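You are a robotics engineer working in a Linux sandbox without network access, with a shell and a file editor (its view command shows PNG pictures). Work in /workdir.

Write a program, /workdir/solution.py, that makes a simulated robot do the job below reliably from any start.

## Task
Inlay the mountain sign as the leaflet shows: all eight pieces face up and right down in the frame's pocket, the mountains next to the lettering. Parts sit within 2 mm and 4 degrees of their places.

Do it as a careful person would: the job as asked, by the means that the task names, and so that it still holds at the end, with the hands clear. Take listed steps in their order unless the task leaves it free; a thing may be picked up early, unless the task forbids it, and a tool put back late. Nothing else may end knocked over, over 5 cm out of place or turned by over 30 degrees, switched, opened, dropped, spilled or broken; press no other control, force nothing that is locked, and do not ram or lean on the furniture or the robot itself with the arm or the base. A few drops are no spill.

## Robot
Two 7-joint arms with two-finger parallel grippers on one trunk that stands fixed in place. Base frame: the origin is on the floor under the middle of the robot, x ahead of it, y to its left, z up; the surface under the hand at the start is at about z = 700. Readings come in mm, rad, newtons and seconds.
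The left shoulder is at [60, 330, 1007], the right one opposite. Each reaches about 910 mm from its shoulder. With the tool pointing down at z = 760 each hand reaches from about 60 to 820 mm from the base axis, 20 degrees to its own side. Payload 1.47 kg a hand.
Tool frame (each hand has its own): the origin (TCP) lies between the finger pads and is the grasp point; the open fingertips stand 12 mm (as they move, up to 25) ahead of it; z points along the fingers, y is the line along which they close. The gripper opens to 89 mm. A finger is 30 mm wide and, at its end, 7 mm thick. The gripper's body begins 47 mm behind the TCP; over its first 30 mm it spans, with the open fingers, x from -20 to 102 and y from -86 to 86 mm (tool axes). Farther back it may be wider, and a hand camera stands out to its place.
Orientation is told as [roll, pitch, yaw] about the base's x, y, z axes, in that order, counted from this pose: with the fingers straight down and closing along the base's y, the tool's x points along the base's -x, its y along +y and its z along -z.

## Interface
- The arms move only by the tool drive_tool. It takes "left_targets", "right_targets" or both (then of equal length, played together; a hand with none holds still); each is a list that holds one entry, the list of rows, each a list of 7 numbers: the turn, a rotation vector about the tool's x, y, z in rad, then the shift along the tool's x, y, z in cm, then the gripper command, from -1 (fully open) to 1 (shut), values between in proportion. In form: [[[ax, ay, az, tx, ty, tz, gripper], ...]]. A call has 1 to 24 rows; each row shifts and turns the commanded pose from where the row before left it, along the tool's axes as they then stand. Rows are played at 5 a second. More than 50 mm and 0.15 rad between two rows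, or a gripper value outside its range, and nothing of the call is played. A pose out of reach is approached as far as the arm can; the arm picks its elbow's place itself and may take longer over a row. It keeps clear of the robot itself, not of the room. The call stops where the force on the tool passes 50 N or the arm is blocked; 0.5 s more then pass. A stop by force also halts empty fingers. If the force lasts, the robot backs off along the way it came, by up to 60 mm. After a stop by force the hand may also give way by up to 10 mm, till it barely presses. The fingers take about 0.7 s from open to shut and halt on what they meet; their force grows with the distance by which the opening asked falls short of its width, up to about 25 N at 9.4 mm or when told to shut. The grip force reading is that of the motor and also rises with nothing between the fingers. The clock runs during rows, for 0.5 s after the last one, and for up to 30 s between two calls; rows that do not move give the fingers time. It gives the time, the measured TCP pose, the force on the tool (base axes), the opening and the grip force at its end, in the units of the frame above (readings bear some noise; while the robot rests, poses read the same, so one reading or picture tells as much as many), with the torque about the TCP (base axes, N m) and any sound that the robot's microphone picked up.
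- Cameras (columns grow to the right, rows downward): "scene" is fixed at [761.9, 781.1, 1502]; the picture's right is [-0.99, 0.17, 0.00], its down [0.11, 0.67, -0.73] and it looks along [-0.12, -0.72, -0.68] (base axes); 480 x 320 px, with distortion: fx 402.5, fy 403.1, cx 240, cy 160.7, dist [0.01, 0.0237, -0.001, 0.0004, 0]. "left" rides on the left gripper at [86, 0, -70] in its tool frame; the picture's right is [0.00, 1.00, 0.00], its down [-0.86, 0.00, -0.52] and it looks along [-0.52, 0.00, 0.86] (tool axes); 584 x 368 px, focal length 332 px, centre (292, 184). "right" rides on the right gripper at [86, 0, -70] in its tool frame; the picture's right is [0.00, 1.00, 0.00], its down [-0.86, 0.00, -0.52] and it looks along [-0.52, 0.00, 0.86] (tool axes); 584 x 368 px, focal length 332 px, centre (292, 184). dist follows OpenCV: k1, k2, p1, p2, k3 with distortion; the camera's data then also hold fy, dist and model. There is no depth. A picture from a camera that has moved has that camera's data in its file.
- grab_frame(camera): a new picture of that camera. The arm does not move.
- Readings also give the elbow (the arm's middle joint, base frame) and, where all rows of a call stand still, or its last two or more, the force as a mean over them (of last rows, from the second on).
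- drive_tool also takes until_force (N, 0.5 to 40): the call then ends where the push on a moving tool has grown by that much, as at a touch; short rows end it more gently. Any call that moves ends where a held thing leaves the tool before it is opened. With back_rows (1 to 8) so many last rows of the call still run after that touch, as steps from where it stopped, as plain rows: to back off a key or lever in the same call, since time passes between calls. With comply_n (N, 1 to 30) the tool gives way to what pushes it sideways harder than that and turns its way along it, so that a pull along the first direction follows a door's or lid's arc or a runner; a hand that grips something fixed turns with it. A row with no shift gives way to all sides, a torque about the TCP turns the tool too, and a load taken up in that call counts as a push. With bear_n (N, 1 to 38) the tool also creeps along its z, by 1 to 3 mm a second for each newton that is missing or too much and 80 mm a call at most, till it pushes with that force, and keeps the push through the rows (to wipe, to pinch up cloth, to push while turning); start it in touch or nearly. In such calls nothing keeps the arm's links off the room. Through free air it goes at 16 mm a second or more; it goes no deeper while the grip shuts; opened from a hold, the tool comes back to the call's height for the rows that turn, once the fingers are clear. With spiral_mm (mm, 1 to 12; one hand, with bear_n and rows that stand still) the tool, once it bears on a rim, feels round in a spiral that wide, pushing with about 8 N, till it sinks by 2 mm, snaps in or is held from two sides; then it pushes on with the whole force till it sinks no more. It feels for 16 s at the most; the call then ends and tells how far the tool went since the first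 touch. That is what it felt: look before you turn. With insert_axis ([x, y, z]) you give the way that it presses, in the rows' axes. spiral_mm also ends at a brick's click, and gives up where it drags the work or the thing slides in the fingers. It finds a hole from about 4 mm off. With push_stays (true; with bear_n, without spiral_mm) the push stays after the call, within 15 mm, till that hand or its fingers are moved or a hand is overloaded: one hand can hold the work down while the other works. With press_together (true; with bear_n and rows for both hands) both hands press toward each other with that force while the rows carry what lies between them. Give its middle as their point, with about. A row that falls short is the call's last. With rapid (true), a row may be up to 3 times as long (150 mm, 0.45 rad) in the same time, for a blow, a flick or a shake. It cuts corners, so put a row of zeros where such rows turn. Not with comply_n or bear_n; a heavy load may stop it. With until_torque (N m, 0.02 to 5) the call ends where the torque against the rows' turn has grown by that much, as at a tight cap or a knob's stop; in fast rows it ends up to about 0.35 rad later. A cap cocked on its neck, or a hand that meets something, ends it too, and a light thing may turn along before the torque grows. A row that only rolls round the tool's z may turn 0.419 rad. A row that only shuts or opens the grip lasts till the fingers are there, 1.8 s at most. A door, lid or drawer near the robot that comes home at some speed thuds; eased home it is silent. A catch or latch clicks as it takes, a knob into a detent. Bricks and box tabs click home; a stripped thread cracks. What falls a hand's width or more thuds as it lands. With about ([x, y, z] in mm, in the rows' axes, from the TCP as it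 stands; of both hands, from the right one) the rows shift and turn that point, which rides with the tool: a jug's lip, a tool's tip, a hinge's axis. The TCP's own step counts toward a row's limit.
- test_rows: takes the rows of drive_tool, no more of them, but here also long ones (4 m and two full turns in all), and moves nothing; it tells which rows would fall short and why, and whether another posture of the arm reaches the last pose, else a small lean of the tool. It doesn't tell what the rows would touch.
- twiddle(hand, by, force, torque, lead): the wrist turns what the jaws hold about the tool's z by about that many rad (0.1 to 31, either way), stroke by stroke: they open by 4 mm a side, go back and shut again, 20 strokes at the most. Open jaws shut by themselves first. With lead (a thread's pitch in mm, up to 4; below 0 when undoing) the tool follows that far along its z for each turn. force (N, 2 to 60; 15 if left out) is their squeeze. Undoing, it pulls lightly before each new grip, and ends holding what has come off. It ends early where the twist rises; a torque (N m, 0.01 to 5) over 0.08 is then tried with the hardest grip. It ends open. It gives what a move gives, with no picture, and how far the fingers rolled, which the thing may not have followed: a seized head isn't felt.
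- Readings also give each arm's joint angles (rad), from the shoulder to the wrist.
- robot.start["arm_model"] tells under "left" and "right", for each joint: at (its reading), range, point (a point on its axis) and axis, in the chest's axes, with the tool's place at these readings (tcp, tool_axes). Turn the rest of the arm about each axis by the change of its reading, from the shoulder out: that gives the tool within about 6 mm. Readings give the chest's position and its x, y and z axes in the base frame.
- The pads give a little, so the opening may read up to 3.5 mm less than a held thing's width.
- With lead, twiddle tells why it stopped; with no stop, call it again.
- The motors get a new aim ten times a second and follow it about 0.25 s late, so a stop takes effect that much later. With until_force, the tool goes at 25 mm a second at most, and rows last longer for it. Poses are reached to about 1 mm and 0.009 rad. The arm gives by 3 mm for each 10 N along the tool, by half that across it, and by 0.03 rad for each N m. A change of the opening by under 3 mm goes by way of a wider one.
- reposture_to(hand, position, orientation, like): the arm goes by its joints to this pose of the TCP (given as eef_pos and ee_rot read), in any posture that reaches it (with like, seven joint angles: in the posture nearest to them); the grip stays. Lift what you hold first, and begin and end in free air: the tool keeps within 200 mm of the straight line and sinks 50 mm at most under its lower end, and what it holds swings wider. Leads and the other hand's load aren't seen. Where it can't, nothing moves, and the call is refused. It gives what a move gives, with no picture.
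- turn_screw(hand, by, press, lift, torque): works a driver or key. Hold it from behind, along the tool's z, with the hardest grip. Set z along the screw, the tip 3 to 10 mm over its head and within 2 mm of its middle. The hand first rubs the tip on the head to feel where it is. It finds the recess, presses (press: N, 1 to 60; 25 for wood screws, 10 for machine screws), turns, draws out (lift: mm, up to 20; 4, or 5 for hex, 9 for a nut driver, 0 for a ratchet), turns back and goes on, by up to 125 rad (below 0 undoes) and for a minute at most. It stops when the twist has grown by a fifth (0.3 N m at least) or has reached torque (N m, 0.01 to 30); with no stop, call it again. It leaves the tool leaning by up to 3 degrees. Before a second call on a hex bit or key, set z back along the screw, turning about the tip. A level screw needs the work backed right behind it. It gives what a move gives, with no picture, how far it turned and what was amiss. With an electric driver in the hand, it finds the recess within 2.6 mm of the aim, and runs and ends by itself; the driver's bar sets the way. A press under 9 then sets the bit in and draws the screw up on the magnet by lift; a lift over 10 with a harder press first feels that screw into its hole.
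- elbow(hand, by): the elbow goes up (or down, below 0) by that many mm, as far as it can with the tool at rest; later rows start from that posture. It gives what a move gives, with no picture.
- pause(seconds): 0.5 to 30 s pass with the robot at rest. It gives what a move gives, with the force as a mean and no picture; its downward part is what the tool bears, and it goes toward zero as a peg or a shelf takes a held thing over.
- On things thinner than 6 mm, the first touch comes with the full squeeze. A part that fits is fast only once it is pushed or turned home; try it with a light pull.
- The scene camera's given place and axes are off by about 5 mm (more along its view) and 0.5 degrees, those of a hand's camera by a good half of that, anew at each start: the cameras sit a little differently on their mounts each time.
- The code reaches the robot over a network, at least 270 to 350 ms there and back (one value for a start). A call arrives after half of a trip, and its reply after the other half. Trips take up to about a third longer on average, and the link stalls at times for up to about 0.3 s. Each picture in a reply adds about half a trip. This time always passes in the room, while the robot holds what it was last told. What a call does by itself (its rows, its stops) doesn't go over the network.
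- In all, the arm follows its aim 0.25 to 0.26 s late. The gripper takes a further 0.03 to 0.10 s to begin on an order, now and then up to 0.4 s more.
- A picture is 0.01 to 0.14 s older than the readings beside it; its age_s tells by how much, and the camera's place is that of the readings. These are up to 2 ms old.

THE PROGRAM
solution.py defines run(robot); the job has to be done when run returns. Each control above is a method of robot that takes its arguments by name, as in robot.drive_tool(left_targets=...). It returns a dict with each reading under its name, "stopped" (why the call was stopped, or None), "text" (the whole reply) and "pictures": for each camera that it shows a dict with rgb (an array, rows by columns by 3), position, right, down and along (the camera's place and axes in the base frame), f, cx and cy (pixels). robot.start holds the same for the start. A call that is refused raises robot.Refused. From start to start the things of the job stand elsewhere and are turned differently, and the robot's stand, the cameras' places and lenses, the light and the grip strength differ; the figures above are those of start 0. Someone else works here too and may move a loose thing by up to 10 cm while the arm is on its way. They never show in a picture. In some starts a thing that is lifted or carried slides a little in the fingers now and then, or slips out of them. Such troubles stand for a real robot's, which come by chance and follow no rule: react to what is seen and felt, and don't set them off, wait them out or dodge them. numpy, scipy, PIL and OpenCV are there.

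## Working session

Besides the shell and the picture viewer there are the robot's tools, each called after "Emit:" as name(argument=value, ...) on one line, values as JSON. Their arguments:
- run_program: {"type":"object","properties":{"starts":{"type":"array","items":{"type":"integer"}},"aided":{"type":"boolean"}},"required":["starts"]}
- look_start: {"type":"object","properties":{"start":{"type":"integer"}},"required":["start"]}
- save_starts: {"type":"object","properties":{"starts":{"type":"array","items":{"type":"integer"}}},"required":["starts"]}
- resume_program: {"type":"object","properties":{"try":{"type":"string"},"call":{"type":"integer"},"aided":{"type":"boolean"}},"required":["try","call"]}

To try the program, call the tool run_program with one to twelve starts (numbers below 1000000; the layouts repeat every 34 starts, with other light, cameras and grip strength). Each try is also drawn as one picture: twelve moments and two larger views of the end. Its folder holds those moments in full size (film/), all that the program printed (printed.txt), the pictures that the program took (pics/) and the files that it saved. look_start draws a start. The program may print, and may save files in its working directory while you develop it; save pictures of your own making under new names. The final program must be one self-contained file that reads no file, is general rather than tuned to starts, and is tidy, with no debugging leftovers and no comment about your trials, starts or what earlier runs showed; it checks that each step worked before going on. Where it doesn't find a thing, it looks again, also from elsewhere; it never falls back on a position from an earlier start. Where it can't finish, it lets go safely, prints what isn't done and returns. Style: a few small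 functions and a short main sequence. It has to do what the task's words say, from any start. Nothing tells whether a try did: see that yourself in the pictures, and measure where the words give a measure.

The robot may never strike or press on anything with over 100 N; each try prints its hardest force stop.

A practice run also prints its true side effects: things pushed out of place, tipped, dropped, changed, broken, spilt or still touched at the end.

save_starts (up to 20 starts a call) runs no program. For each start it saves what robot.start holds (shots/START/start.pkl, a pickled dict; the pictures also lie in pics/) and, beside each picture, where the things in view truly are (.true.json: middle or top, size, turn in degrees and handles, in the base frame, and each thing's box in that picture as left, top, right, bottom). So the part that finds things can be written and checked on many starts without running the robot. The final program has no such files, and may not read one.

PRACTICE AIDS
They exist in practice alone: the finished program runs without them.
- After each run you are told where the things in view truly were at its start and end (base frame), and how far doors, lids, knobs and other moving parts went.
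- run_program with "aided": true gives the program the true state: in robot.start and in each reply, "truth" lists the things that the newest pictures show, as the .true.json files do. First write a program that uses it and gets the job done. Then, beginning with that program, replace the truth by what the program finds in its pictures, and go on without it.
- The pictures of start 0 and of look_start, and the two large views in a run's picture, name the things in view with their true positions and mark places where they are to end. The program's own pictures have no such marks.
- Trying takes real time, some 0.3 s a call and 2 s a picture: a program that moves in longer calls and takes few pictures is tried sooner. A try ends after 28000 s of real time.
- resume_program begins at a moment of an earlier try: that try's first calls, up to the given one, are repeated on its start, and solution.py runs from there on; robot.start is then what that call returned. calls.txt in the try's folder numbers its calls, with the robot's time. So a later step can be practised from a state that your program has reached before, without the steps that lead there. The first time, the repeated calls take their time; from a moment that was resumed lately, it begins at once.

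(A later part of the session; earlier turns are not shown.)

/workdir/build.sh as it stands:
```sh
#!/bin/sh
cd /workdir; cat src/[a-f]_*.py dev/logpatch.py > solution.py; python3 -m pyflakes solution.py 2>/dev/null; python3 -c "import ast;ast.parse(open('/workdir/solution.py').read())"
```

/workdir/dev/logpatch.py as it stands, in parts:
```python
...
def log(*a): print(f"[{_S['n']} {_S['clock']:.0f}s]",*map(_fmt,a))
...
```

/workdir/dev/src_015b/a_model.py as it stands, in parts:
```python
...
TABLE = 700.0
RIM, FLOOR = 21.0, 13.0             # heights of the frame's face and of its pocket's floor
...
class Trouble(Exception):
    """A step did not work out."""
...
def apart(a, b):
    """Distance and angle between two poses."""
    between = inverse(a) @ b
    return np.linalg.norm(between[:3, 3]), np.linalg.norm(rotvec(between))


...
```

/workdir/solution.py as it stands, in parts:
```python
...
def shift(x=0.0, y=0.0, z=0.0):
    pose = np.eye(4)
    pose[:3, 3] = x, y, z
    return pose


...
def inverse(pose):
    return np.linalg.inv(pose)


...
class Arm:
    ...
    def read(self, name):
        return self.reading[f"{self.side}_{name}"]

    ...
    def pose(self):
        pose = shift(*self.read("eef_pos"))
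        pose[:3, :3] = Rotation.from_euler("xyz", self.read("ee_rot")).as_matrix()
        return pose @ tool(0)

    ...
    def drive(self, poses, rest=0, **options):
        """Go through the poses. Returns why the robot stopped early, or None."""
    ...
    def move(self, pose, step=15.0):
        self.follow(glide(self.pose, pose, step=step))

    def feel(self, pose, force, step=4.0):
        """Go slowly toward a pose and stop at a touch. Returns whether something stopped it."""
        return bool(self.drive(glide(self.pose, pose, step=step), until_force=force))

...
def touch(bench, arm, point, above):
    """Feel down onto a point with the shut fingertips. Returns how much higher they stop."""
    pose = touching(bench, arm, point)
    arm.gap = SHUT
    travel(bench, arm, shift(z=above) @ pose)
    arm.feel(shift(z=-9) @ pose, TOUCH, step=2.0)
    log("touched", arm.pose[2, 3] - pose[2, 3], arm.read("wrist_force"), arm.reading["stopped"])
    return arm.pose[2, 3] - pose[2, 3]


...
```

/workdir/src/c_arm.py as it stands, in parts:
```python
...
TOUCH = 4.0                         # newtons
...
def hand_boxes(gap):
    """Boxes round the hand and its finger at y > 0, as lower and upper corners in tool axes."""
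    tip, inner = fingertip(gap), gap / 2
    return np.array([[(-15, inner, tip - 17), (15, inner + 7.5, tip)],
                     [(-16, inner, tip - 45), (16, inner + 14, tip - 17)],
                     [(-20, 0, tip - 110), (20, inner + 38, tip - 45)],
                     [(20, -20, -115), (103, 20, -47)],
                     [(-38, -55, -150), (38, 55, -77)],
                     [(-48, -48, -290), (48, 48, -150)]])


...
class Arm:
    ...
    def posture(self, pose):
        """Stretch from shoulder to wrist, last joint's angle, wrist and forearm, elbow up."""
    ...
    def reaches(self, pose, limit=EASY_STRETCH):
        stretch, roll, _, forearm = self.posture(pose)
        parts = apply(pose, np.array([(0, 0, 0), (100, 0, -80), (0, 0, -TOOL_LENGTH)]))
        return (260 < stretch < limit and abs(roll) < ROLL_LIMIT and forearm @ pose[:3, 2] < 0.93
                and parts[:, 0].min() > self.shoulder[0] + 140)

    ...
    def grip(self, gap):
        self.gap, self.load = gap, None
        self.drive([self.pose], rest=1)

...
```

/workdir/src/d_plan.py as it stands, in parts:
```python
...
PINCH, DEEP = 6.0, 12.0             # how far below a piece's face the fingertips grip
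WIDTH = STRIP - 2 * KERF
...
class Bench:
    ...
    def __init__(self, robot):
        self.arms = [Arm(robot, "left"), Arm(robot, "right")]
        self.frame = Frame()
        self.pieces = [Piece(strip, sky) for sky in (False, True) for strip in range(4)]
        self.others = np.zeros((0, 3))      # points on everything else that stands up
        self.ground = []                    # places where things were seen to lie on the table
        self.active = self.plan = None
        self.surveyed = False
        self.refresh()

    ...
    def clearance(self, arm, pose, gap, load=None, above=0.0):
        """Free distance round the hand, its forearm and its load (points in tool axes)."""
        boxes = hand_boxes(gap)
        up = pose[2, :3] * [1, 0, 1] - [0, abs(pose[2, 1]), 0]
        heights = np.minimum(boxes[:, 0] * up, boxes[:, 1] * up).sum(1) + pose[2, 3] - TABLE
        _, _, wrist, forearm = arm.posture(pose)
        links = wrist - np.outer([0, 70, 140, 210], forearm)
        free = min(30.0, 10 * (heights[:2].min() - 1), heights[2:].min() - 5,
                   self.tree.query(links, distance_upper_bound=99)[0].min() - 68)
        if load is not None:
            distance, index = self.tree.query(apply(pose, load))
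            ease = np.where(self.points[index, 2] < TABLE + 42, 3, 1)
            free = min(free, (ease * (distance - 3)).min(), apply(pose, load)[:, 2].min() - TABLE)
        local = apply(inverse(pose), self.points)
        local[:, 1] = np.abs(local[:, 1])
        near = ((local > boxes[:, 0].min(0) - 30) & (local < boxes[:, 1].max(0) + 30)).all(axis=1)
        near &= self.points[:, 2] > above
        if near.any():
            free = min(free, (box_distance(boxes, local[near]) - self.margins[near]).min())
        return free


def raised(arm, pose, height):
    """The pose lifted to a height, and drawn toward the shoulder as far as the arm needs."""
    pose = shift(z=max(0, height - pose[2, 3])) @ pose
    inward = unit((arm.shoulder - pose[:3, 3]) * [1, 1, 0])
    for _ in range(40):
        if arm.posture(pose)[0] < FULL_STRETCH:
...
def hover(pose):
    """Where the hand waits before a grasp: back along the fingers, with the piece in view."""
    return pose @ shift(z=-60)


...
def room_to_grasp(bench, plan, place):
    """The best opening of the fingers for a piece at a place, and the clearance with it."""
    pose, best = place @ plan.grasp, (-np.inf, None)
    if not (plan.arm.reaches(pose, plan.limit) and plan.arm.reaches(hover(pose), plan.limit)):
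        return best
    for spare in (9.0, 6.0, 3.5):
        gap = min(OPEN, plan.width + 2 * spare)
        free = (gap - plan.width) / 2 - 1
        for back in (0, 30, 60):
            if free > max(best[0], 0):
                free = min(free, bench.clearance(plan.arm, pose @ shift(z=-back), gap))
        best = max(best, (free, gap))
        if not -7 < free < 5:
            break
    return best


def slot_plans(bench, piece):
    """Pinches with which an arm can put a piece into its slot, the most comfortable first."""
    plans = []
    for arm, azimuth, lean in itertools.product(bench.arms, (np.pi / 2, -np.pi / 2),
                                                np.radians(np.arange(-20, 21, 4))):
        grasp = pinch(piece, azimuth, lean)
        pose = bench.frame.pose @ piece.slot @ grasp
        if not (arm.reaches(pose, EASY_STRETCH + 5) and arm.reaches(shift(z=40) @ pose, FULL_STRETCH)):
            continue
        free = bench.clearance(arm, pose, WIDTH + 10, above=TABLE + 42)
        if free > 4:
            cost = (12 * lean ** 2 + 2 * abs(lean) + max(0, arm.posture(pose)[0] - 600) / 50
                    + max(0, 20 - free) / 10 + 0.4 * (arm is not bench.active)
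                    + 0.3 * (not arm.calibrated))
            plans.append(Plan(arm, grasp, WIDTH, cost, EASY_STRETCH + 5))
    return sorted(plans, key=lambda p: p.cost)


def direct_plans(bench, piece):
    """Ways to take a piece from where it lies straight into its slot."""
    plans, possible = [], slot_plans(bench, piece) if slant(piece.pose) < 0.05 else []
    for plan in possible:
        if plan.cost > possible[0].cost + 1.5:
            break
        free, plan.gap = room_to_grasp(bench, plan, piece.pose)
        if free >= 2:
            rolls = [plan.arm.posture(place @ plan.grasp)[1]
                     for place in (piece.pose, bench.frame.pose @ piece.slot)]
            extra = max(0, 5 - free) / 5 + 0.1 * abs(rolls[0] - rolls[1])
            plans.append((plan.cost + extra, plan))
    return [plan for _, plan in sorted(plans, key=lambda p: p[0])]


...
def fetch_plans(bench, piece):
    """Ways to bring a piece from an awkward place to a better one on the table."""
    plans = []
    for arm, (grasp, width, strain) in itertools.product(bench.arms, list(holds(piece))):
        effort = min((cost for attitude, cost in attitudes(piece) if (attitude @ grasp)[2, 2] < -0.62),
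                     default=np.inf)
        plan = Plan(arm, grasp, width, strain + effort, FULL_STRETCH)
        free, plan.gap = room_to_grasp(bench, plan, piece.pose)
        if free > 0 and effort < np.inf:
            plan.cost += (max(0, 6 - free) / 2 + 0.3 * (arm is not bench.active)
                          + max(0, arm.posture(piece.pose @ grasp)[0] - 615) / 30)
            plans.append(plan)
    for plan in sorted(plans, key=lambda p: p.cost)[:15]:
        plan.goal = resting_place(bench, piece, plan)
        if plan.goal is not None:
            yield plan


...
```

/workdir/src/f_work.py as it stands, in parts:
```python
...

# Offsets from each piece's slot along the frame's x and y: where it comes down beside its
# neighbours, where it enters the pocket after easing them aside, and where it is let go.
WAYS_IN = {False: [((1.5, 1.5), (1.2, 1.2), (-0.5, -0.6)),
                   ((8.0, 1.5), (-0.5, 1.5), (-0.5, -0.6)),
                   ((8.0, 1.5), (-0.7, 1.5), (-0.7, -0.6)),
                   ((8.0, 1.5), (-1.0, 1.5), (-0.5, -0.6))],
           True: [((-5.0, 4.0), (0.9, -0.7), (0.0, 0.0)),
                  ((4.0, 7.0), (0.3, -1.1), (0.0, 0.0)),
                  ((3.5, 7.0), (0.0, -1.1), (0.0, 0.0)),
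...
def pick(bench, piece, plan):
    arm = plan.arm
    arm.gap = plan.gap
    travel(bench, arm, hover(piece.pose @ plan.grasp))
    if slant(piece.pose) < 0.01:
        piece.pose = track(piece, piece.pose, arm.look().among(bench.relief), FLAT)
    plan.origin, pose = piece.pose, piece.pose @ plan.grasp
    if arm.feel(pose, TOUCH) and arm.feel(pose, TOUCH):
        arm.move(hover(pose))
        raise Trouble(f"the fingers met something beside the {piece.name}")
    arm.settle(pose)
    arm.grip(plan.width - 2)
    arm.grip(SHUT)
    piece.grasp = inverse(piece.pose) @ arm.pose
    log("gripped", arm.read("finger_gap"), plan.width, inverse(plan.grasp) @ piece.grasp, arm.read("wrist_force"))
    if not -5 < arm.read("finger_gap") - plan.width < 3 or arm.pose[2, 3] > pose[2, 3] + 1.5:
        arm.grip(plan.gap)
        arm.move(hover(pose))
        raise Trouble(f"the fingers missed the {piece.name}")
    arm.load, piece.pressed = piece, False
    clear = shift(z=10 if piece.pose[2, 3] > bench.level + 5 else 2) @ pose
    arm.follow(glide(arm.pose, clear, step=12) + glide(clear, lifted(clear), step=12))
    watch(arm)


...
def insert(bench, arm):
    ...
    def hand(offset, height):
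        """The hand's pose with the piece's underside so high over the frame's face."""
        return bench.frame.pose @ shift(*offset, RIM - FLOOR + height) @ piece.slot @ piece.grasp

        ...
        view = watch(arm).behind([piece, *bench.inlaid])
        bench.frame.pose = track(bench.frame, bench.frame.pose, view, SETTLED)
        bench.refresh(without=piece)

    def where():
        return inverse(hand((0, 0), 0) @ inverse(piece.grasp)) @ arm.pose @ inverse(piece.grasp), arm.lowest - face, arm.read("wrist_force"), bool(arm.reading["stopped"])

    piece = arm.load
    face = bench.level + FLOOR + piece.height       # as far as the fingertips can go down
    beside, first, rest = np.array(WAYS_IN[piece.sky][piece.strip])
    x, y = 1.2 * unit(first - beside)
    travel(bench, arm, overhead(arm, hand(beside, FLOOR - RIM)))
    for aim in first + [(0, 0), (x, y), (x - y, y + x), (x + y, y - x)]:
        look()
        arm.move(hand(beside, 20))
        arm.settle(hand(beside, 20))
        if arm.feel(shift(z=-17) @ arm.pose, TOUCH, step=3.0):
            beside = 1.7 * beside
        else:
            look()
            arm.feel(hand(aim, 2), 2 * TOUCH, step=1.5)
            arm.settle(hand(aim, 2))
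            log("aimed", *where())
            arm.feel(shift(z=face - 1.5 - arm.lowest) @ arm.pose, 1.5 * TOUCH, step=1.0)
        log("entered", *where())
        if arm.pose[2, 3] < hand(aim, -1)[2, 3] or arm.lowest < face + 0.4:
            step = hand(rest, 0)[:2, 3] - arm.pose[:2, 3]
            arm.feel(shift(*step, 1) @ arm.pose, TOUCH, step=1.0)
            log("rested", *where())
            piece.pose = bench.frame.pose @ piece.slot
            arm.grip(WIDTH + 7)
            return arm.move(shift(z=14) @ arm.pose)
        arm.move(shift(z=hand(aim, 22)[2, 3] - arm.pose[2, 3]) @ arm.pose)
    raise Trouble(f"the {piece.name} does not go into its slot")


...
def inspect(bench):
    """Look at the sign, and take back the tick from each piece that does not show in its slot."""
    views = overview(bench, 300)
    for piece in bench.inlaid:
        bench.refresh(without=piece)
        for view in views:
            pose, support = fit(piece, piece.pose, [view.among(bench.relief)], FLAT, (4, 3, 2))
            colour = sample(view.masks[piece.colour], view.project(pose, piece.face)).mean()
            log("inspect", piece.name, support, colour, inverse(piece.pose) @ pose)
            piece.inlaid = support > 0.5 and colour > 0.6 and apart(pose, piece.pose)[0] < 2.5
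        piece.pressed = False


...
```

View /workdir/dev/a.png

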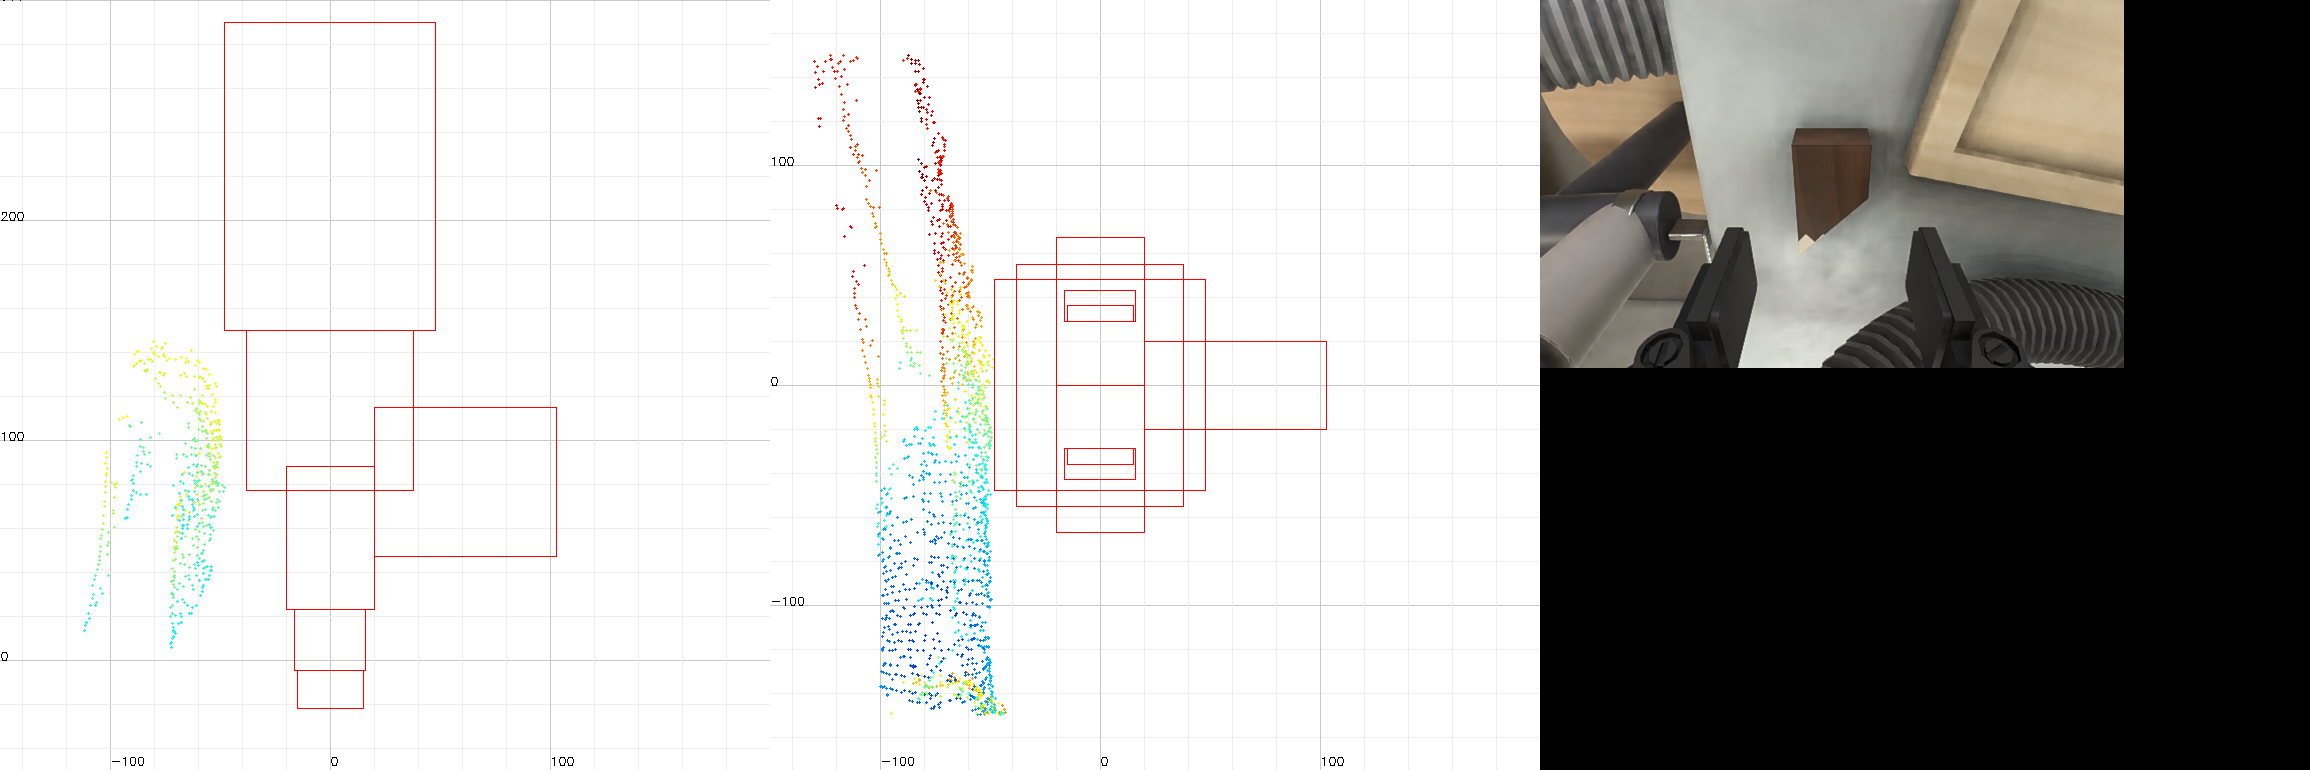

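```bash
cd /workdir; cat > dev/main_x3.py <<'EOF'
def run(robot):
    class A(Arm):
        def __init__(s): s.robot=robot; s.side='right'; s.reading=robot.start; s.gap=57.7; s.load=None; s.shoulder=np.array([60,-330,1007.])
    arm=A(); top=arm.pose
    def rep(tag):
        L=inverse(top)@arm.pose; R=arm.pose[:3,:3].T
        print(tag,L[:3,3].round(1),'F',(R@arm.read('wrist_force')).round(1),'T',(R@arm.read('wrist_torque')).round(2),arm.reading['stopped'],flush=True)
    for dx in (0,3,6,10,15):
        arm.move(top@shift(x=dx))
        arm.feel(top@shift(x=dx,z=58),4); rep(f'dx {dx}')
        if dx==0:
            arm.drive([arm.pose@shift(z=1.5),arm.pose@shift(z=3)],rest=2); rep('  push')
            for c in ('scene','left'): robot.grab_frame(camera=c)
        arm.move(top@shift(x=dx))
EOF
cp solution.py dev/sol_016.py; cat dev/main_x3.py >> solution.py
```

```text
(no output)
```

Emit:
resume_program(try="016_start5", call=99)

```text
start 5: the program ran to its end; ended at 217 s after 18 calls; force stops 0; side effects: none; picture: runs/017_start5/film.png
truly, at the start (base frame, mm): maple sign frame middle [614.0, -8.0, 710.0], turned -145.0 degrees; brown mountain piece middle [565.0, -171.0, 712.0], turned -133.0 degrees; blue sky piece middle [398.0, 27.0, 709.0], turned 66.0 degrees; red mountain piece middle [595.0, 207.0, 712.0], turned -131.0 degrees; blue sky piece middle [651.0, 271.0, 709.0], turned -90.0 degrees; brown mountain piece middle [466.0, 56.0, 712.0], turned -134.0 degrees; blue sky piece middle [709.0, 137.0, 709.0], turned -121.0 degrees; red mountain piece middle [835.0, 31.0, 712.0], turned -134.0 degrees; blue sky piece middle [509.0, 139.0, 709.0], turned -148.0 degrees
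truly, at the end (base frame, mm): maple sign frame middle [614.0, -8.0, 710.0], turned -145.0 degrees; brown mountain piece middle [565.0, -171.0, 712.0], turned -133.0 degrees; blue sky piece middle [398.0, 27.0, 709.0], turned 66.0 degrees; red mountain piece middle [595.0, 207.0, 712.0], turned -131.0 degrees; blue sky piece middle [651.0, 271.0, 709.0], turned -90.0 degrees; brown mountain piece middle [466.0, 56.0, 712.0], turned -134.0 degrees; blue sky piece middle [709.0, 137.0, 709.0], turned -121.0 degrees; red mountain piece middle [835.0, 31.0, 712.0], turned -134.0 degrees; blue sky piece middle [509.0, 139.0, 709.0], turned -148.0 degrees
dx 0 [ 2.   1.3 36.9] F [2.  0.1 0.3] T [ 0.04 -0.16 -0.01] stopped in row 13 (right hand): the force on the tool changed by as much as was asked; the commanded pose now lies on the row's line, as far along as the tool got
  push [ 1.   1.7 37.1] F [ 2.9  0.  -1.9] T [ 0.05 -0.46  0.06] None
dx 3 [ 2.9 -0.4 38.1] F [ 0.5 -0.3  0.2] T [-0.02 -0.06  0.  ] stopped in row 13 (right hand): the force on the tool changed by as much as was asked; the commanded pose now lies on the row's line, as far along as the tool got
dx 6 [ 5.4  0.1 56.4] F [1.1 0.6 0.7] T [ 0.02 -0.01  0.02] None
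dx 10 [11.1  0.  58.8] F [0.1 0.4 0.2] T [-0.01  0.01 -0.03] None
dx 15 [15.5  0.5 56.9] F [ 0.6 -0.3  0.4] T [-0.02 -0.02 -0.05] None
```

```bash
cd /workdir; cat > dev/ed.py <<'EOF'
def edit(p, pairs):
    p='/workdir/src/'+p; s=open(p).read()
    for a,b in pairs:
        assert s.count(a)==1,(p,s.count(a),a)
        s=s.replace(a,b)
    open(p,'w').write(s)
def between(p,a,b):
    s=open('/workdir/src/'+p).read(); i=s.index(a); return s[i:s.index(b,i)]
EOF
python3 - <<'EOF'
exec(open('/workdir/dev/ed.py').read())
edit('c_arm.py',[("[(-38, -55, -150), (38, 55, -77)]","[(-42, -55, -150), (42, 55, -77)]")])
edit('d_plan.py',[
('''        self.active = self.plan = None
''','''        self.failed = []                    # poses of the hand at which a grasp went wrong
        self.active = self.plan = None
'''),
('''        return free


def raised(''','''        return free

    def crowding(self, arm, pose, gap):
        """A cost for having the hand near something tall."""
        return max(0, 20 - self.clearance(arm, pose, gap, above=TABLE + 42)) / 10


def raised('''),
('''    if not (plan.arm.reaches(pose, plan.limit) and plan.arm.reaches(hover(pose), plan.limit)):
        return best
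''','''    if not (plan.arm.reaches(pose, plan.limit) and plan.arm.reaches(hover(pose), plan.limit)):
        return best
    if any(np.less(apart(pose, other), (8, 0.12)).all() for other in bench.failed):
        return best
'''),
('''        free = bench.clearance(arm, pose, WIDTH + 10, above=TABLE + 42)
        if free > 4:
            cost = (12 * lean ** 2 + 2 * abs(lean) + max(0, arm.posture(pose)[0] - 600) / 50
                    + max(0, 20 - free) / 10 + 0.4 * (arm is not bench.active)
                    + 0.3 * (not arm.calibrated))
''','''        crowding = bench.crowding(arm, pose, WIDTH + 10)
        if crowding < 1.6:
            cost = (12 * lean ** 2 + 2 * abs(lean) + max(0, arm.posture(pose)[0] - 600) / 50
                    + crowding + 0.4 * (arm is not bench.active) + 0.3 * (not arm.calibrated))
'''),
('''            extra = max(0, 5 - free) / 5 + 0.1 * abs(rolls[0] - rolls[1])
''','''            extra = (max(0, 5 - free) / 5 + 0.1 * abs(rolls[0] - rolls[1])
                     + bench.crowding(plan.arm, piece.pose @ plan.grasp, plan.gap))
'''),
('''            plan.cost += (max(0, 6 - free) / 2 + 0.3 * (arm is not bench.active)
''','''            plan.cost += (max(0, 6 - free) / 2 + 0.3 * (arm is not bench.active)
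                          + bench.crowding(arm, piece.pose @ grasp, plan.gap) / 2
'''),
])
edit('f_work.py',[
('''    if arm.feel(pose, TOUCH) and arm.feel(pose, TOUCH):
        arm.move(hover(pose))
''','''    if arm.feel(pose, TOUCH) and arm.feel(pose, TOUCH):
        log("met", inverse(pose) @ arm.pose, arm.read("wrist_force"))
        bench.failed.append(pose)
        arm.move(hover(pose))
'''),
('''        arm.grip(plan.gap)
        arm.move(hover(pose))
        raise Trouble(f"the fingers missed''','''        bench.failed.append(pose)
        arm.grip(plan.gap)
        arm.move(hover(pose))
        raise Trouble(f"the fingers missed'''),
("support > 0.5 and colour > 0.6 and apart(pose, piece.pose)[0] < 2.5","support > 0.4 and colour > 0.6 and apart(pose, piece.pose)[0] < 4"),
])
EOF
./build.sh; grep -h "Looking again\|TIGHT\|nudge\|STOP\|slid \|test:" runs/016_start{17,22,2,6,7}/printed.txt | cut -c1-160; grep -h "located" runs/016_start{17,22,2,6,7}/printed.txt | cut -c1-160;  (timeout 570 python3 dev/t8.py 0 1 2 3 4 > dev/o1.txt 2>&1 &  timeout 570 python3 dev/t8.py 5 17 22 8 10 > dev/o2.txt 2>&1; wait); cat dev/o1.txt dev/o2.txt
```

```text
Looking again: the brown mountain piece 1 is not where it was.
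Looking again: the blue sky piece 1 is not seen to be right home.
  STOP stopped in row 7 (left hand): the held thing left the tool; the commanded pose is now the measured one
Looking again: the blue sky piece 1 slipped out of the fingers.
Looking again: the blue sky piece 1 is not seen to be right home.
Looking again: the frame does not feel as high as it looks.
  STOP stopped in row 12 (right hand): the held thing left the tool; the commanded pose is now the measured one
Looking again: the blue sky piece 2 slipped out of the fingers.
  STOP stopped in row 8 (right hand): the held thing left the tool; the commanded pose is now the measured one
Looking again: the blue sky piece 2 slipped out of the fingers.
Looking again: the frame is not where it was.
Looking again: the brown mountain piece 3 is not seen to be right home.
  STOP stopped in row 8 (right hand): the held thing left the tool; the commanded pose is now the measured one
Looking again: the blue sky piece 2 slipped out of the fingers.
Looking again: the fingers missed the blue sky piece 2.
  STOP stopped in row 8 (left hand): the held thing left the tool; the commanded pose is now the measured one
Looking again: the blue sky piece 3 slipped out of the fingers.
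[100 170s] located brown mountain piece 1 2.69 0.85 <605.3 -329.2 699.3 yaw -109.9 tilt -0.0,-0.0> <243.6 133.2 -13.0 yaw 23.1 tilt 0.0,0.0>
[261 462s] located blue sky piece 1 2.57 0.90 <724.6 -6.6 717.0 yaw -136.1 tilt -7.7,-0.9> <-0.6 -1.2 4.8 yaw -0.2 tilt -7.7,-0.9>
[296 542s] located blue sky piece 1 2.94 0.89 <709.9 197.0 699.3 yaw -134.8 tilt -0.0,0.0> <-131.9 -157.3 -13.0 yaw 1.0 tilt -0.0,-0.0>
[335 623s] located blue sky piece 1 2.50 0.84 <724.4 -6.1 716.9 yaw -136.1 tilt -8.1,-0.6> <-0.9 -1.2 4.6 yaw -0.3 tilt -8.1,-0.6>
[369 667s] located blue sky piece 2 2.95 0.89 <509.6 -153.7 699.4 yaw -116.2 tilt 0.0,0.0> <93.8 -147.1 -13.0 yaw 18.6 tilt 0.0,0.0>
[392 722s] located blue sky piece 2 2.89 0.81 <470.7 -127.1 699.4 yaw -134.3 tilt -0.0,0.0> <101.9 -193.9 -13.0 yaw 0.4 tilt -0.0,0.0>
[117 202s] located brown mountain piece 1 2.83 0.90 <526.9 -273.4 699.2 yaw -128.1 tilt -0.0,-0.0> <251.4 20.7 -13.0 yaw 0.8 tilt -0.0,0.0>
[203 350s] located brown mountain piece 3 2.72 0.90 <617.4 -124.1 717.1 yaw -128.9 tilt 1.4,-8.6> <-0.1 -3.1 4.7 yaw 0.0 tilt 1.4,-8.6>
[258 475s] located blue sky piece 2 2.87 0.82 <404.8 -61.4 699.4 yaw -94.1 tilt 0.0,0.0> <129.1 -237.8 -13.0 yaw 30.2 tilt 0.0,0.0>
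[280 519s] located blue sky piece 2 2.96 0.91 <481.0 -64.8 699.4 yaw -93.2 tilt 0.0,0.0> <88.9 -172.8 -13.0 yaw 31.1 tilt 0.0,0.0>
[332 626s] located blue sky piece 3 2.75 0.85 <686.4 82.9 698.8 yaw -125.5 tilt 0.3,1.3> <-186.8 -85.2 -13.7 yaw -1.0 tilt 0.3,1.3>
0 M1R f2 | M2R | M3R | M4R*w48 l25 f4 | M4R | S1R l4 | S2L*w39 | S2R | S3R | S4R
1 M1R l4 | M2R | M3R | M4R*w48 l25 | M4R | S1L*w39 | S1R l8 | S2R l20 | S3R | S4R
2 M1R | M2R | M3R | M4R*w48 l30 f2 | M4R | S1R l8 | S2L*w39 | S2R | S3R l4 | S4R
3 M1R | M2R l4 | M3R | M4R*w76 l35 f3 z823 | M4R | S1R l8 | S2L*w39 | S2R l4 | S3L*w39 z834 | S3R | S4R
4 M1R | M2L l4 | M3L l4 | M4R*w48 l30 | M4R l4 | S1R l20 | S2L l20 | S3L l12 f5 | S4R
5 M1R l8 z790 | M2L | M3L | M4L*w48 l35 f0 z828 | M4L | S1L l4 | S2L l4 | S3L l16 | S4R
17 M1R | M2R | M3R | M4R*w48 l45 f2 | M4R | S1R | S2L*w39 | S2R | S3L*w39 l25 | S3R | S4R
22 M1L l4 | M2L l4 | M3L | M4L*w39 l40 f3 | M4L | S1L l16 z840 | S2L l12 | S3L l12 | S4R
8 M1L l8 z790 | M2L | M3L | M4L*w48 l25 z834 | M4L | S1L*w39 | S1L l12 | S2L | S3L | S4L
10 M1L l12 z791 | M2L | M3L | M4L z846 | S1L*w39 z834 | S1L l8 z854 | S2L l4 | S3L l4 | S4L*w39 | S4L l12
```

View /workdir/runs/016_start6/film.png

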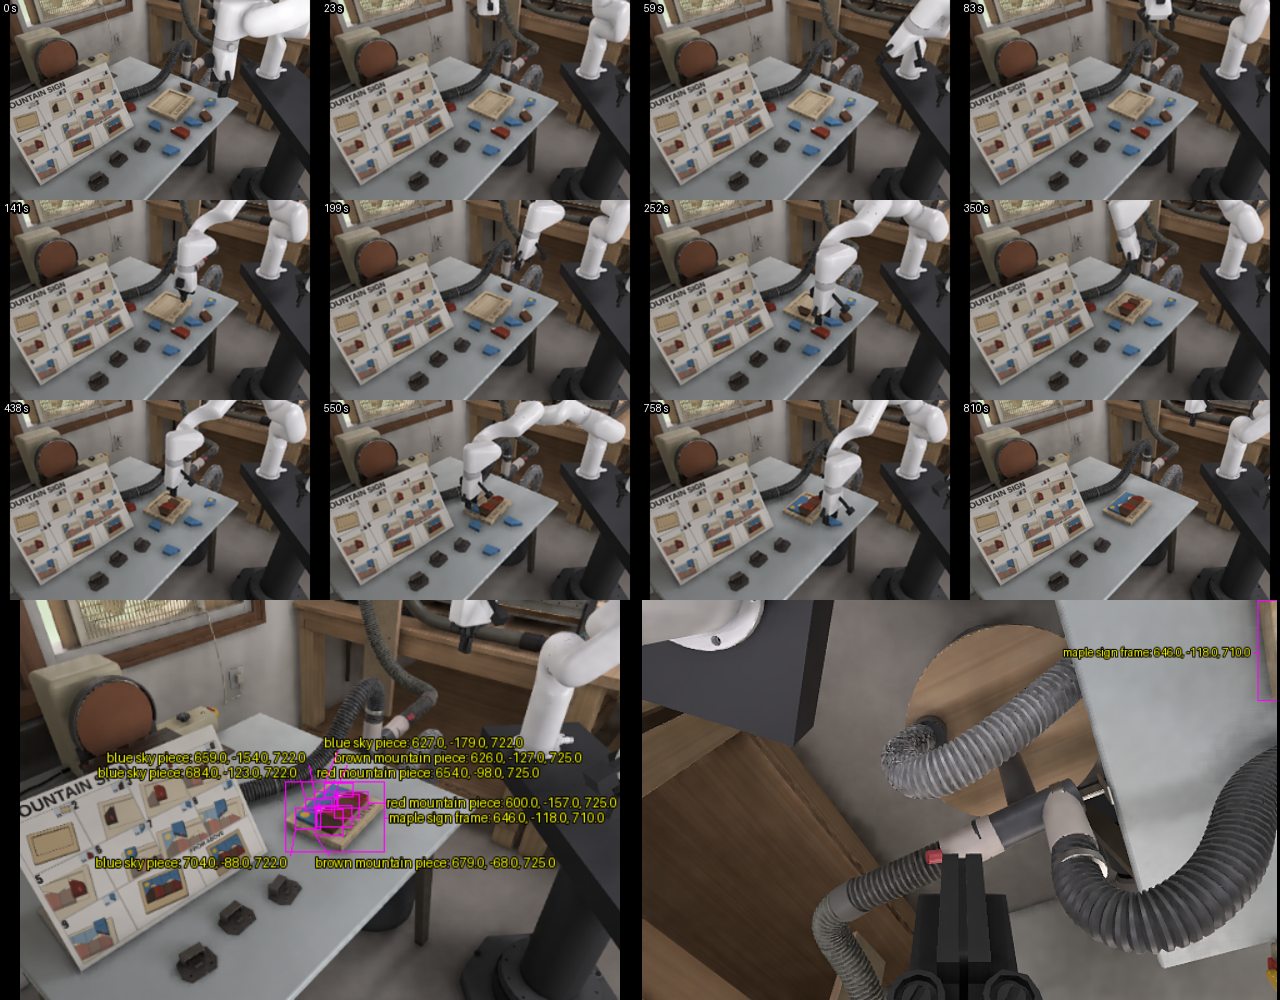

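```bash
cd /workdir; f() { grep -v "  at \|rank\|found" runs/016_start$1/printed.txt | grep -B$3 -A$4 "$2" | cut -c1-170; echo ======; }; f 22 "not seen to be" 16 6; f 6 "not seen to be" 16 6; f 2 "does not feel" 5 8; f 7 "fingers missed" 10 8
```

```text
[224 395s]   watch blue sky piece 1 0.54 <0.9 0.9 -0.0 yaw 0.0 tilt -0.0,-0.4>
[224 395s]   slid? 0.86 3.40 <1.0 0.7 0.5 yaw -0.1 tilt 0.2,-2.2>
[226 401s]   watch blue sky piece 1 0.85 <0.5 0.0 0.0 yaw -0.0 tilt 0.0,-0.5>
[226 401s]   track frame [0.91] <-1.2 -1.6 -0.0 yaw -0.4 tilt -0.0,-0.0>
[230 407s]   watch blue sky piece 1 0.85 <-0.0 -0.1 0.0 yaw -0.0 tilt 0.0,-0.3>
[230 407s]   track frame [0.98] <0.3 0.0 -0.0 yaw 0.1 tilt -0.0,-0.0>
[234 413s] aimed <0.5 -1.1 1.5 yaw -0.2 tilt -0.1,0.2> 3.41 [-0.60 -0.80 -0.80] False
[235 415s] entered <0.9 -1.3 -0.2 yaw -0.1 tilt -0.2,-0.1> 1.65 [-0.30 -1.50 4.50] False
[237 417s]   watch blue sky piece 1 0.88 <-0.0 -0.2 0.0 yaw -0.0 tilt 0.0,-0.3>
[237 417s]   track frame [0.83] <-0.5 0.3 -0.0 yaw -0.1 tilt -0.0,-0.0>
[240 422s]   watch blue sky piece 1 0.92 <-0.0 -0.0 0.0 yaw -0.0 tilt 0.0,-0.2>
[240 422s]   track frame [0.83] <0.4 -0.3 -0.0 yaw 0.1 tilt -0.0,-0.0>
[242 426s] aimed <1.6 -1.0 2.5 yaw 0.1 tilt -0.0,0.3> 4.31 [2.40 -1.00 0.50] False
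[243 428s] entered <1.5 -1.2 -1.4 yaw 0.1 tilt -0.3,-0.1> 0.47 [2.80 -0.90 4.50] False
[244 431s] rested <0.6 -1.0 -0.2 yaw 0.4 tilt 0.1,0.3> 1.62 [-0.60 -1.30 1.20] False
[248 439s] touched 5.65 [-0.50 0.10 -0.20] stopped in row 10 (left hand): the force on the tool changed by as muc
Looking again: the blue sky piece 1 is not seen to be right home.
[252 446s] frame [0.84 0.00 0.00] <655.8 -26.6 699.3 yaw -135.9 tilt -0.0,0.0>
[261 462s] located blue sky piece 1 2.57 0.90 <724.6 -6.6 717.0 yaw -136.1 tilt -7.7,-0.9> <-0.6 -1.2 4.8 yaw -0.2 tilt -7.7,-0.9>
[261 462s] PLAN blue sky piece 1 left 2.78 39.70 57.70 <2.7 20.5 32.8 az -90.0 z -0.00,0.44> <713.7 188.9 699.3 yaw -135.9 tilt 0.0,0.0>
[267 487s] gripped 39.80 39.70 <-0.2 -0.2 -0.2 yaw -0.2 tilt -0.1,-0.2> [0.40 0.30 -0.40]
[269 490s]   watch blue sky piece 1 0.93 <0.1 0.9 -0.0 yaw -0.0 tilt 0.0,-0.4>
[272 500s] laid <-0.7 0.1 0.4 yaw -0.3 tilt -0.0,0.0>
--
  STOP stopped in row 7 (left hand): the held thing left the tool; the commanded pose is now the measured one
Looking again: the blue sky piece 1 slipped out of the fingers.
[287 527s] frame [0.93 0.00 0.00] <655.9 -26.6 699.3 yaw -135.8 tilt 0.0,0.0>
[296 542s] located blue sky piece 1 2.94 0.89 <709.9 197.0 699.3 yaw -134.8 tilt -0.0,0.0> <-131.9 -157.3 -13.0 yaw 1.0 tilt -0.0,-0.0>
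[296 542s] PLAN blue sky piece 1 left 1.64 39.70 57.70 <2.7 12.5 39.2 az -90.0 z -0.00,0.21> None
[299 560s]   track blue sky piece 1 [0.98] <0.8 -0.4 0.0 yaw 0.1 tilt 0.0,-0.0>
[303 569s] gripped 39.70 39.70 <-0.0 -0.2 -0.3 yaw 0.0 tilt 0.4,0.2> [-1.00 -0.30 0.50]
[305 572s]   watch blue sky piece 1 0.83 <0.6 1.0 -0.0 yaw 0.0 tilt -0.0,-0.6>
[307 576s]   watch blue sky piece 1 0.78 <0.6 -0.1 0.0 yaw -0.0 tilt 0.0,-0.3>
[307 576s]   track frame [0.88] <-0.2 -1.3 -0.0 yaw -0.0 tilt -0.0,-0.0>
[312 582s]   watch blue sky piece 1 0.83 <0.0 -0.2 0.0 yaw -0.0 tilt 0.0,-0.3>
[312 582s]   track frame [0.76 0.76] <0.4 -0.2 -0.0 yaw 0.2 tilt -0.0,-0.0>
[316 588s] aimed <0.4 -1.2 2.4 yaw -0.0 tilt 0.1,0.1> 4.76 [0.10 0.00 -0.30] False
[317 591s] entered <1.0 -1.3 -1.0 yaw 0.1 tilt 0.0,0.1> 1.36 [0.80 -2.90 3.80] False
[318 593s] rested <1.1 -0.4 -1.5 yaw 0.1 tilt 0.1,-0.1> 0.90 [-2.50 -0.80 2.60] True
[322 600s] touched 5.08 [0.10 0.20 1.20] stopped in row 10 (left hand): the force on the tool changed by as muc
Looking again: the blue sky piece 1 is not seen to be right home.
[326 607s] frame [0.85 0.00 0.00] <655.5 -26.4 699.2 yaw -135.8 tilt 0.0,0.0>
[335 623s] located blue sky piece 1 2.50 0.84 <724.4 -6.1 716.9 yaw -136.1 tilt -8.1,-0.6> <-0.9 -1.2 4.6 yaw -0.3 tilt -8.1,-0.6>
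[335 623s] PLAN blue sky piece 1 left 2.95 39.70 57.70 <2.7 21.2 32.8 az -90.0 z -0.00,0.35> <689.7 164.9 699.2 yaw -135.8 tilt 0.0,0.0>
[342 654s] gripped 40.00 39.70 <-0.3 -0.1 0.8 yaw 0.2 tilt -0.1,-0.1> [-0.30 -0.10 -0.80]
[344 656s]   watch blue sky piece 1 0.78 <0.5 1.3 -0.0 yaw 0.0 tilt -0.0,-0.4>
[347 666s] laid <0.2 0.5 0.7 yaw 0.2 tilt 0.1,-0.1>
======
[156 274s] aimed <-0.2 2.0 2.1 yaw 0.0 tilt 0.0,-0.1> 3.76 [-0.60 0.00 0.60] False
[157 276s] entered <-0.4 1.9 -1.3 yaw -0.0 tilt -0.1,0.0> 0.39 [-2.20 -1.80 3.50] False
[158 278s] rested <-0.4 0.1 -1.2 yaw -0.1 tilt -0.2,0.1> 0.51 [0.30 -1.30 2.00] False
[162 286s] touched -0.06 [0.40 -0.10 0.00] stopped in row 13 (right hand): the force on the tool changed by as mu
[163 288s] PLAN brown mountain piece 3 right 0.00 39.70 57.70 <-1.2 0.0 42.6 az 90.0 z 0.00,0.00> None
[166 291s]   track brown mountain piece 3 [0.78 0.78] <0.2 0.6 0.0 yaw -0.1 tilt -0.0,0.0>
[170 301s] gripped 39.60 39.70 <-0.0 0.0 -0.3 yaw 0.0 tilt -0.0,-0.3> [0.70 -0.40 -0.40]
[172 303s]   watch brown mountain piece 3 0.84 <-0.5 1.3 0.1 yaw -0.0 tilt -0.0,0.7>
[174 306s]   watch brown mountain piece 3 0.89 <0.0 0.2 0.0 yaw -0.0 tilt -0.0,0.4>
[174 306s]   track frame [1.00] <0.1 0.0 0.0 yaw -0.0 tilt -0.0,0.0>
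[180 314s]   watch brown mountain piece 3 0.84 <-0.0 -0.1 0.0 yaw -0.0 tilt -0.0,0.0>
[180 314s]   track frame [0.96] <0.1 -0.2 0.0 yaw 0.0 tilt -0.0,0.0>
[184 320s] aimed <-0.5 -0.3 2.0 yaw 0.2 tilt 0.2,0.1> 3.99 [-0.40 -1.30 0.00] False
[185 323s] entered <-0.5 0.8 -1.9 yaw 0.3 tilt 0.1,0.1> 0.09 [-0.10 -1.60 0.20] True
[186 324s] rested <-0.3 -0.7 -0.5 yaw 0.2 tilt 0.2,0.1> 1.49 [-0.10 -1.80 0.40] False
[190 331s] touched 6.26 [0.90 -1.30 -0.10] stopped in row 9 (right hand): the force on the tool changed by as muc
Looking again: the brown mountain piece 3 is not seen to be right home.
[194 336s] frame [0.93 0.00 0.00] <644.5 -118.9 699.4 yaw -128.9 tilt 0.0,-0.0>
[203 350s] located brown mountain piece 3 2.72 0.90 <617.4 -124.1 717.1 yaw -128.9 tilt 1.4,-8.6> <-0.1 -3.1 4.7 yaw 0.0 tilt 1.4,-8.6>
[203 350s] PLAN brown mountain piece 3 right 1.45 65.61 83.61 <19.2 4.7 32.3 az -0.0 z -0.02,0.00> <502.7 -238.8 699.4 yaw -128.9 tilt 0.0,0.0>
[211 378s] gripped 65.90 65.61 <-0.6 0.3 0.2 yaw -0.2 tilt -0.1,-0.3> [0.20 0.20 0.60]
[213 381s]   watch brown mountain piece 3 0.74 <1.0 0.7 -0.0 yaw -0.0 tilt -0.1,0.3>
[213 381s]   slid? 0.75 0.72 <0.9 0.7 -0.0 yaw -0.2 tilt -0.4,0.5>
======
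[2 0s] frame [0.93 0.00 0.00] <613.7 -158.6 700.6 yaw -134.9 tilt 0.0,0.0>
[70 87s] frame [0.68 0.00 0.00 0.70 0.00 0.00 0.84 0.00 0.00 0.00 0.00 0.00 0.84 0.00 0.00 0.00 0.00 0.00] <615.4 -159.6 701.2 yaw -134.9 tilt 0.0,-0.0>
[79 117s] mount 0.88 <616.1 -158.6 700.0 yaw -134.9 tilt 0.0,-0.0>
[81 124s] touched -10.39 [0.20 1.00 0.20] None
Looking again: the frame does not feel as high as it looks.
[85 130s] frame [] None
[90 142s] frame [0.75 0.00 0.00] <639.6 -173.3 698.3 yaw -135.0 tilt -0.0,-0.0>
[156 224s] frame [0.87 0.00 0.00 0.35 0.00 0.00 0.00 0.00 0.00 0.69 0.00 0.00 0.00 0.00 0.00 0.83 0.26 0.00 0.91 0.43 0.00 0.85 0.00 0.00] <640.7 -177.3 698.4 yaw -134.6 
[165 250s] mount 0.89 <641.1 -176.1 700.1 yaw -134.7 tilt 0.0,-0.0>
[168 258s] touched -0.66 [-0.60 -0.90 0.00] stopped in row 13 (right hand): the force on the tool changed by as mu
[169 260s] calibrated right 0.89 <0.1 -0.1 3.8 yaw 0.1 tilt -0.1,-0.2> <641.0 -176.1 699.4 yaw -134.7 tilt 0.0,-0.0>
[169 260s] PLAN brown mountain piece 1 right 0.00 39.70 57.70 <-2.6 -9.9 42.6 az 90.0 z 0.00,0.00> None
[172 280s]   track brown mountain piece 1 [0.82] <-0.3 0.0 0.0 yaw -0.2 tilt -0.0,0.0>
======
[237 439s] PLAN blue sky piece 2 right 0.40 39.70 57.70 <-2.1 11.3 36.6 az 90.0 z 0.00,0.00> None
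[240 443s]   track blue sky piece 2 [0.88] <-1.7 -0.5 0.0 yaw -0.3 tilt -0.0,-0.0>
[244 452s] gripped 39.50 39.70 <0.3 0.1 -0.4 yaw -0.2 tilt -0.1,0.0> [0.30 -0.70 0.70]
  STOP stopped in row 8 (right hand): the held thing left the tool; the commanded pose is now the measured one
Looking again: the blue sky piece 2 slipped out of the fingers.
[249 462s] frame [0.90 0.00] <631.8 -81.5 699.4 yaw -124.3 tilt -0.0,-0.0>
[258 475s] located blue sky piece 2 2.87 0.82 <404.8 -61.4 699.4 yaw -94.1 tilt 0.0,0.0> <129.1 -237.8 -13.0 yaw 30.2 tilt 0.0,0.0>
[258 475s] PLAN blue sky piece 2 right 0.00 39.70 57.70 <-2.1 11.3 36.6 az 90.0 z 0.00,0.00> None
[261 487s]   track blue sky piece 2 [0.86] <0.2 0.8 0.0 yaw 0.2 tilt -0.0,-0.0>
[266 498s] gripped 0.00 39.70 <-0.1 0.2 0.1 yaw 0.1 tilt -0.0,0.1> [-0.60 0.20 -0.10]
Looking again: the fingers missed the blue sky piece 2.
[271 505s] frame [0.90 0.00] <631.8 -81.5 699.4 yaw -124.2 tilt -0.0,-0.0>
[280 519s] located blue sky piece 2 2.96 0.91 <481.0 -64.8 699.4 yaw -93.2 tilt 0.0,0.0> <88.9 -172.8 -13.0 yaw 31.1 tilt 0.0,0.0>
[280 519s] PLAN blue sky piece 2 right 0.00 39.70 57.70 <-2.1 11.3 36.6 az -90.0 z 0.00,0.00> None
[284 536s]   track blue sky piece 2 [1.00] <-0.2 -0.4 0.0 yaw 0.2 tilt 0.0,-0.0>
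[290 547s] gripped 39.70 39.70 <-0.3 0.6 0.3 yaw 0.2 tilt -0.2,0.2> [0.70 0.30 1.00]
[292 550s]   watch blue sky piece 2 0.67 <0.9 -0.9 0.0 yaw 0.0 tilt -0.0,0.1>
[292 550s]   slid? 0.83 2.18 <1.1 -3.2 -1.5 yaw 0.1 tilt 0.1,-1.5>
[294 553s]   watch blue sky piece 2 0.94 <0.1 -0.5 0.0 yaw -0.0 tilt -0.0,-0.4>
======
```

```bash
cd /workdir; python3 - <<'EOF'
exec(open('/workdir/dev/ed.py').read())
edit('f_work.py',[
(between('f_work.py','# Offsets from each','HELD ='),'''# Offsets from each piece's slot along the frame's x and y: where it comes down beside its
# neighbours, and where it enters the pocket after easing them aside.
WAYS_IN = {False: [((1.5, 1.5), (1.2, 1.2)), ((8.0, 1.5), (-0.5, 1.5)),
                   ((8.0, 1.5), (-0.7, 1.5)), ((8.0, 1.5), (-1.0, 1.5))],
           True: [((-5.0, 4.0), (0.9, -0.7)), ((4.0, 7.0), (0.3, -1.1)),
                  ((3.5, 7.0), (0.0, -1.1)), ((5.0, 3.5), (-0.6, -0.6))]}
SNUG = (-0.5, -0.6)                                     # where a mountain is let go
'''),
('''    face = bench.level + FLOOR + piece.height       # as far as the fingertips can go down
    beside, first, rest = np.array''','''    # The fingertips come down as far as the left neighbour's face, if there is one.
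    face = bench.level + FLOOR + piece.height - (0 if piece.strip else PINCH - 2)
    beside, first = np.array'''),
(between('f_work.py','        if arm.pose[2, 3] < hand(aim, -1)','            log("rested"'),'''        if arm.lowest < face + 0.7 or arm.pose[2, 3] < hand(aim, -2)[2, 3]:
            step = (0, 0) if piece.sky else hand(SNUG, 0)[:2, 3] - arm.pose[:2, 3]
            arm.feel(shift(*step, float(arm.read("wrist_force")[2] > 3)) @ arm.pose, TOUCH, step=1.0)
'''),
])
EOF
./build.sh
```

```text
(no output)
```

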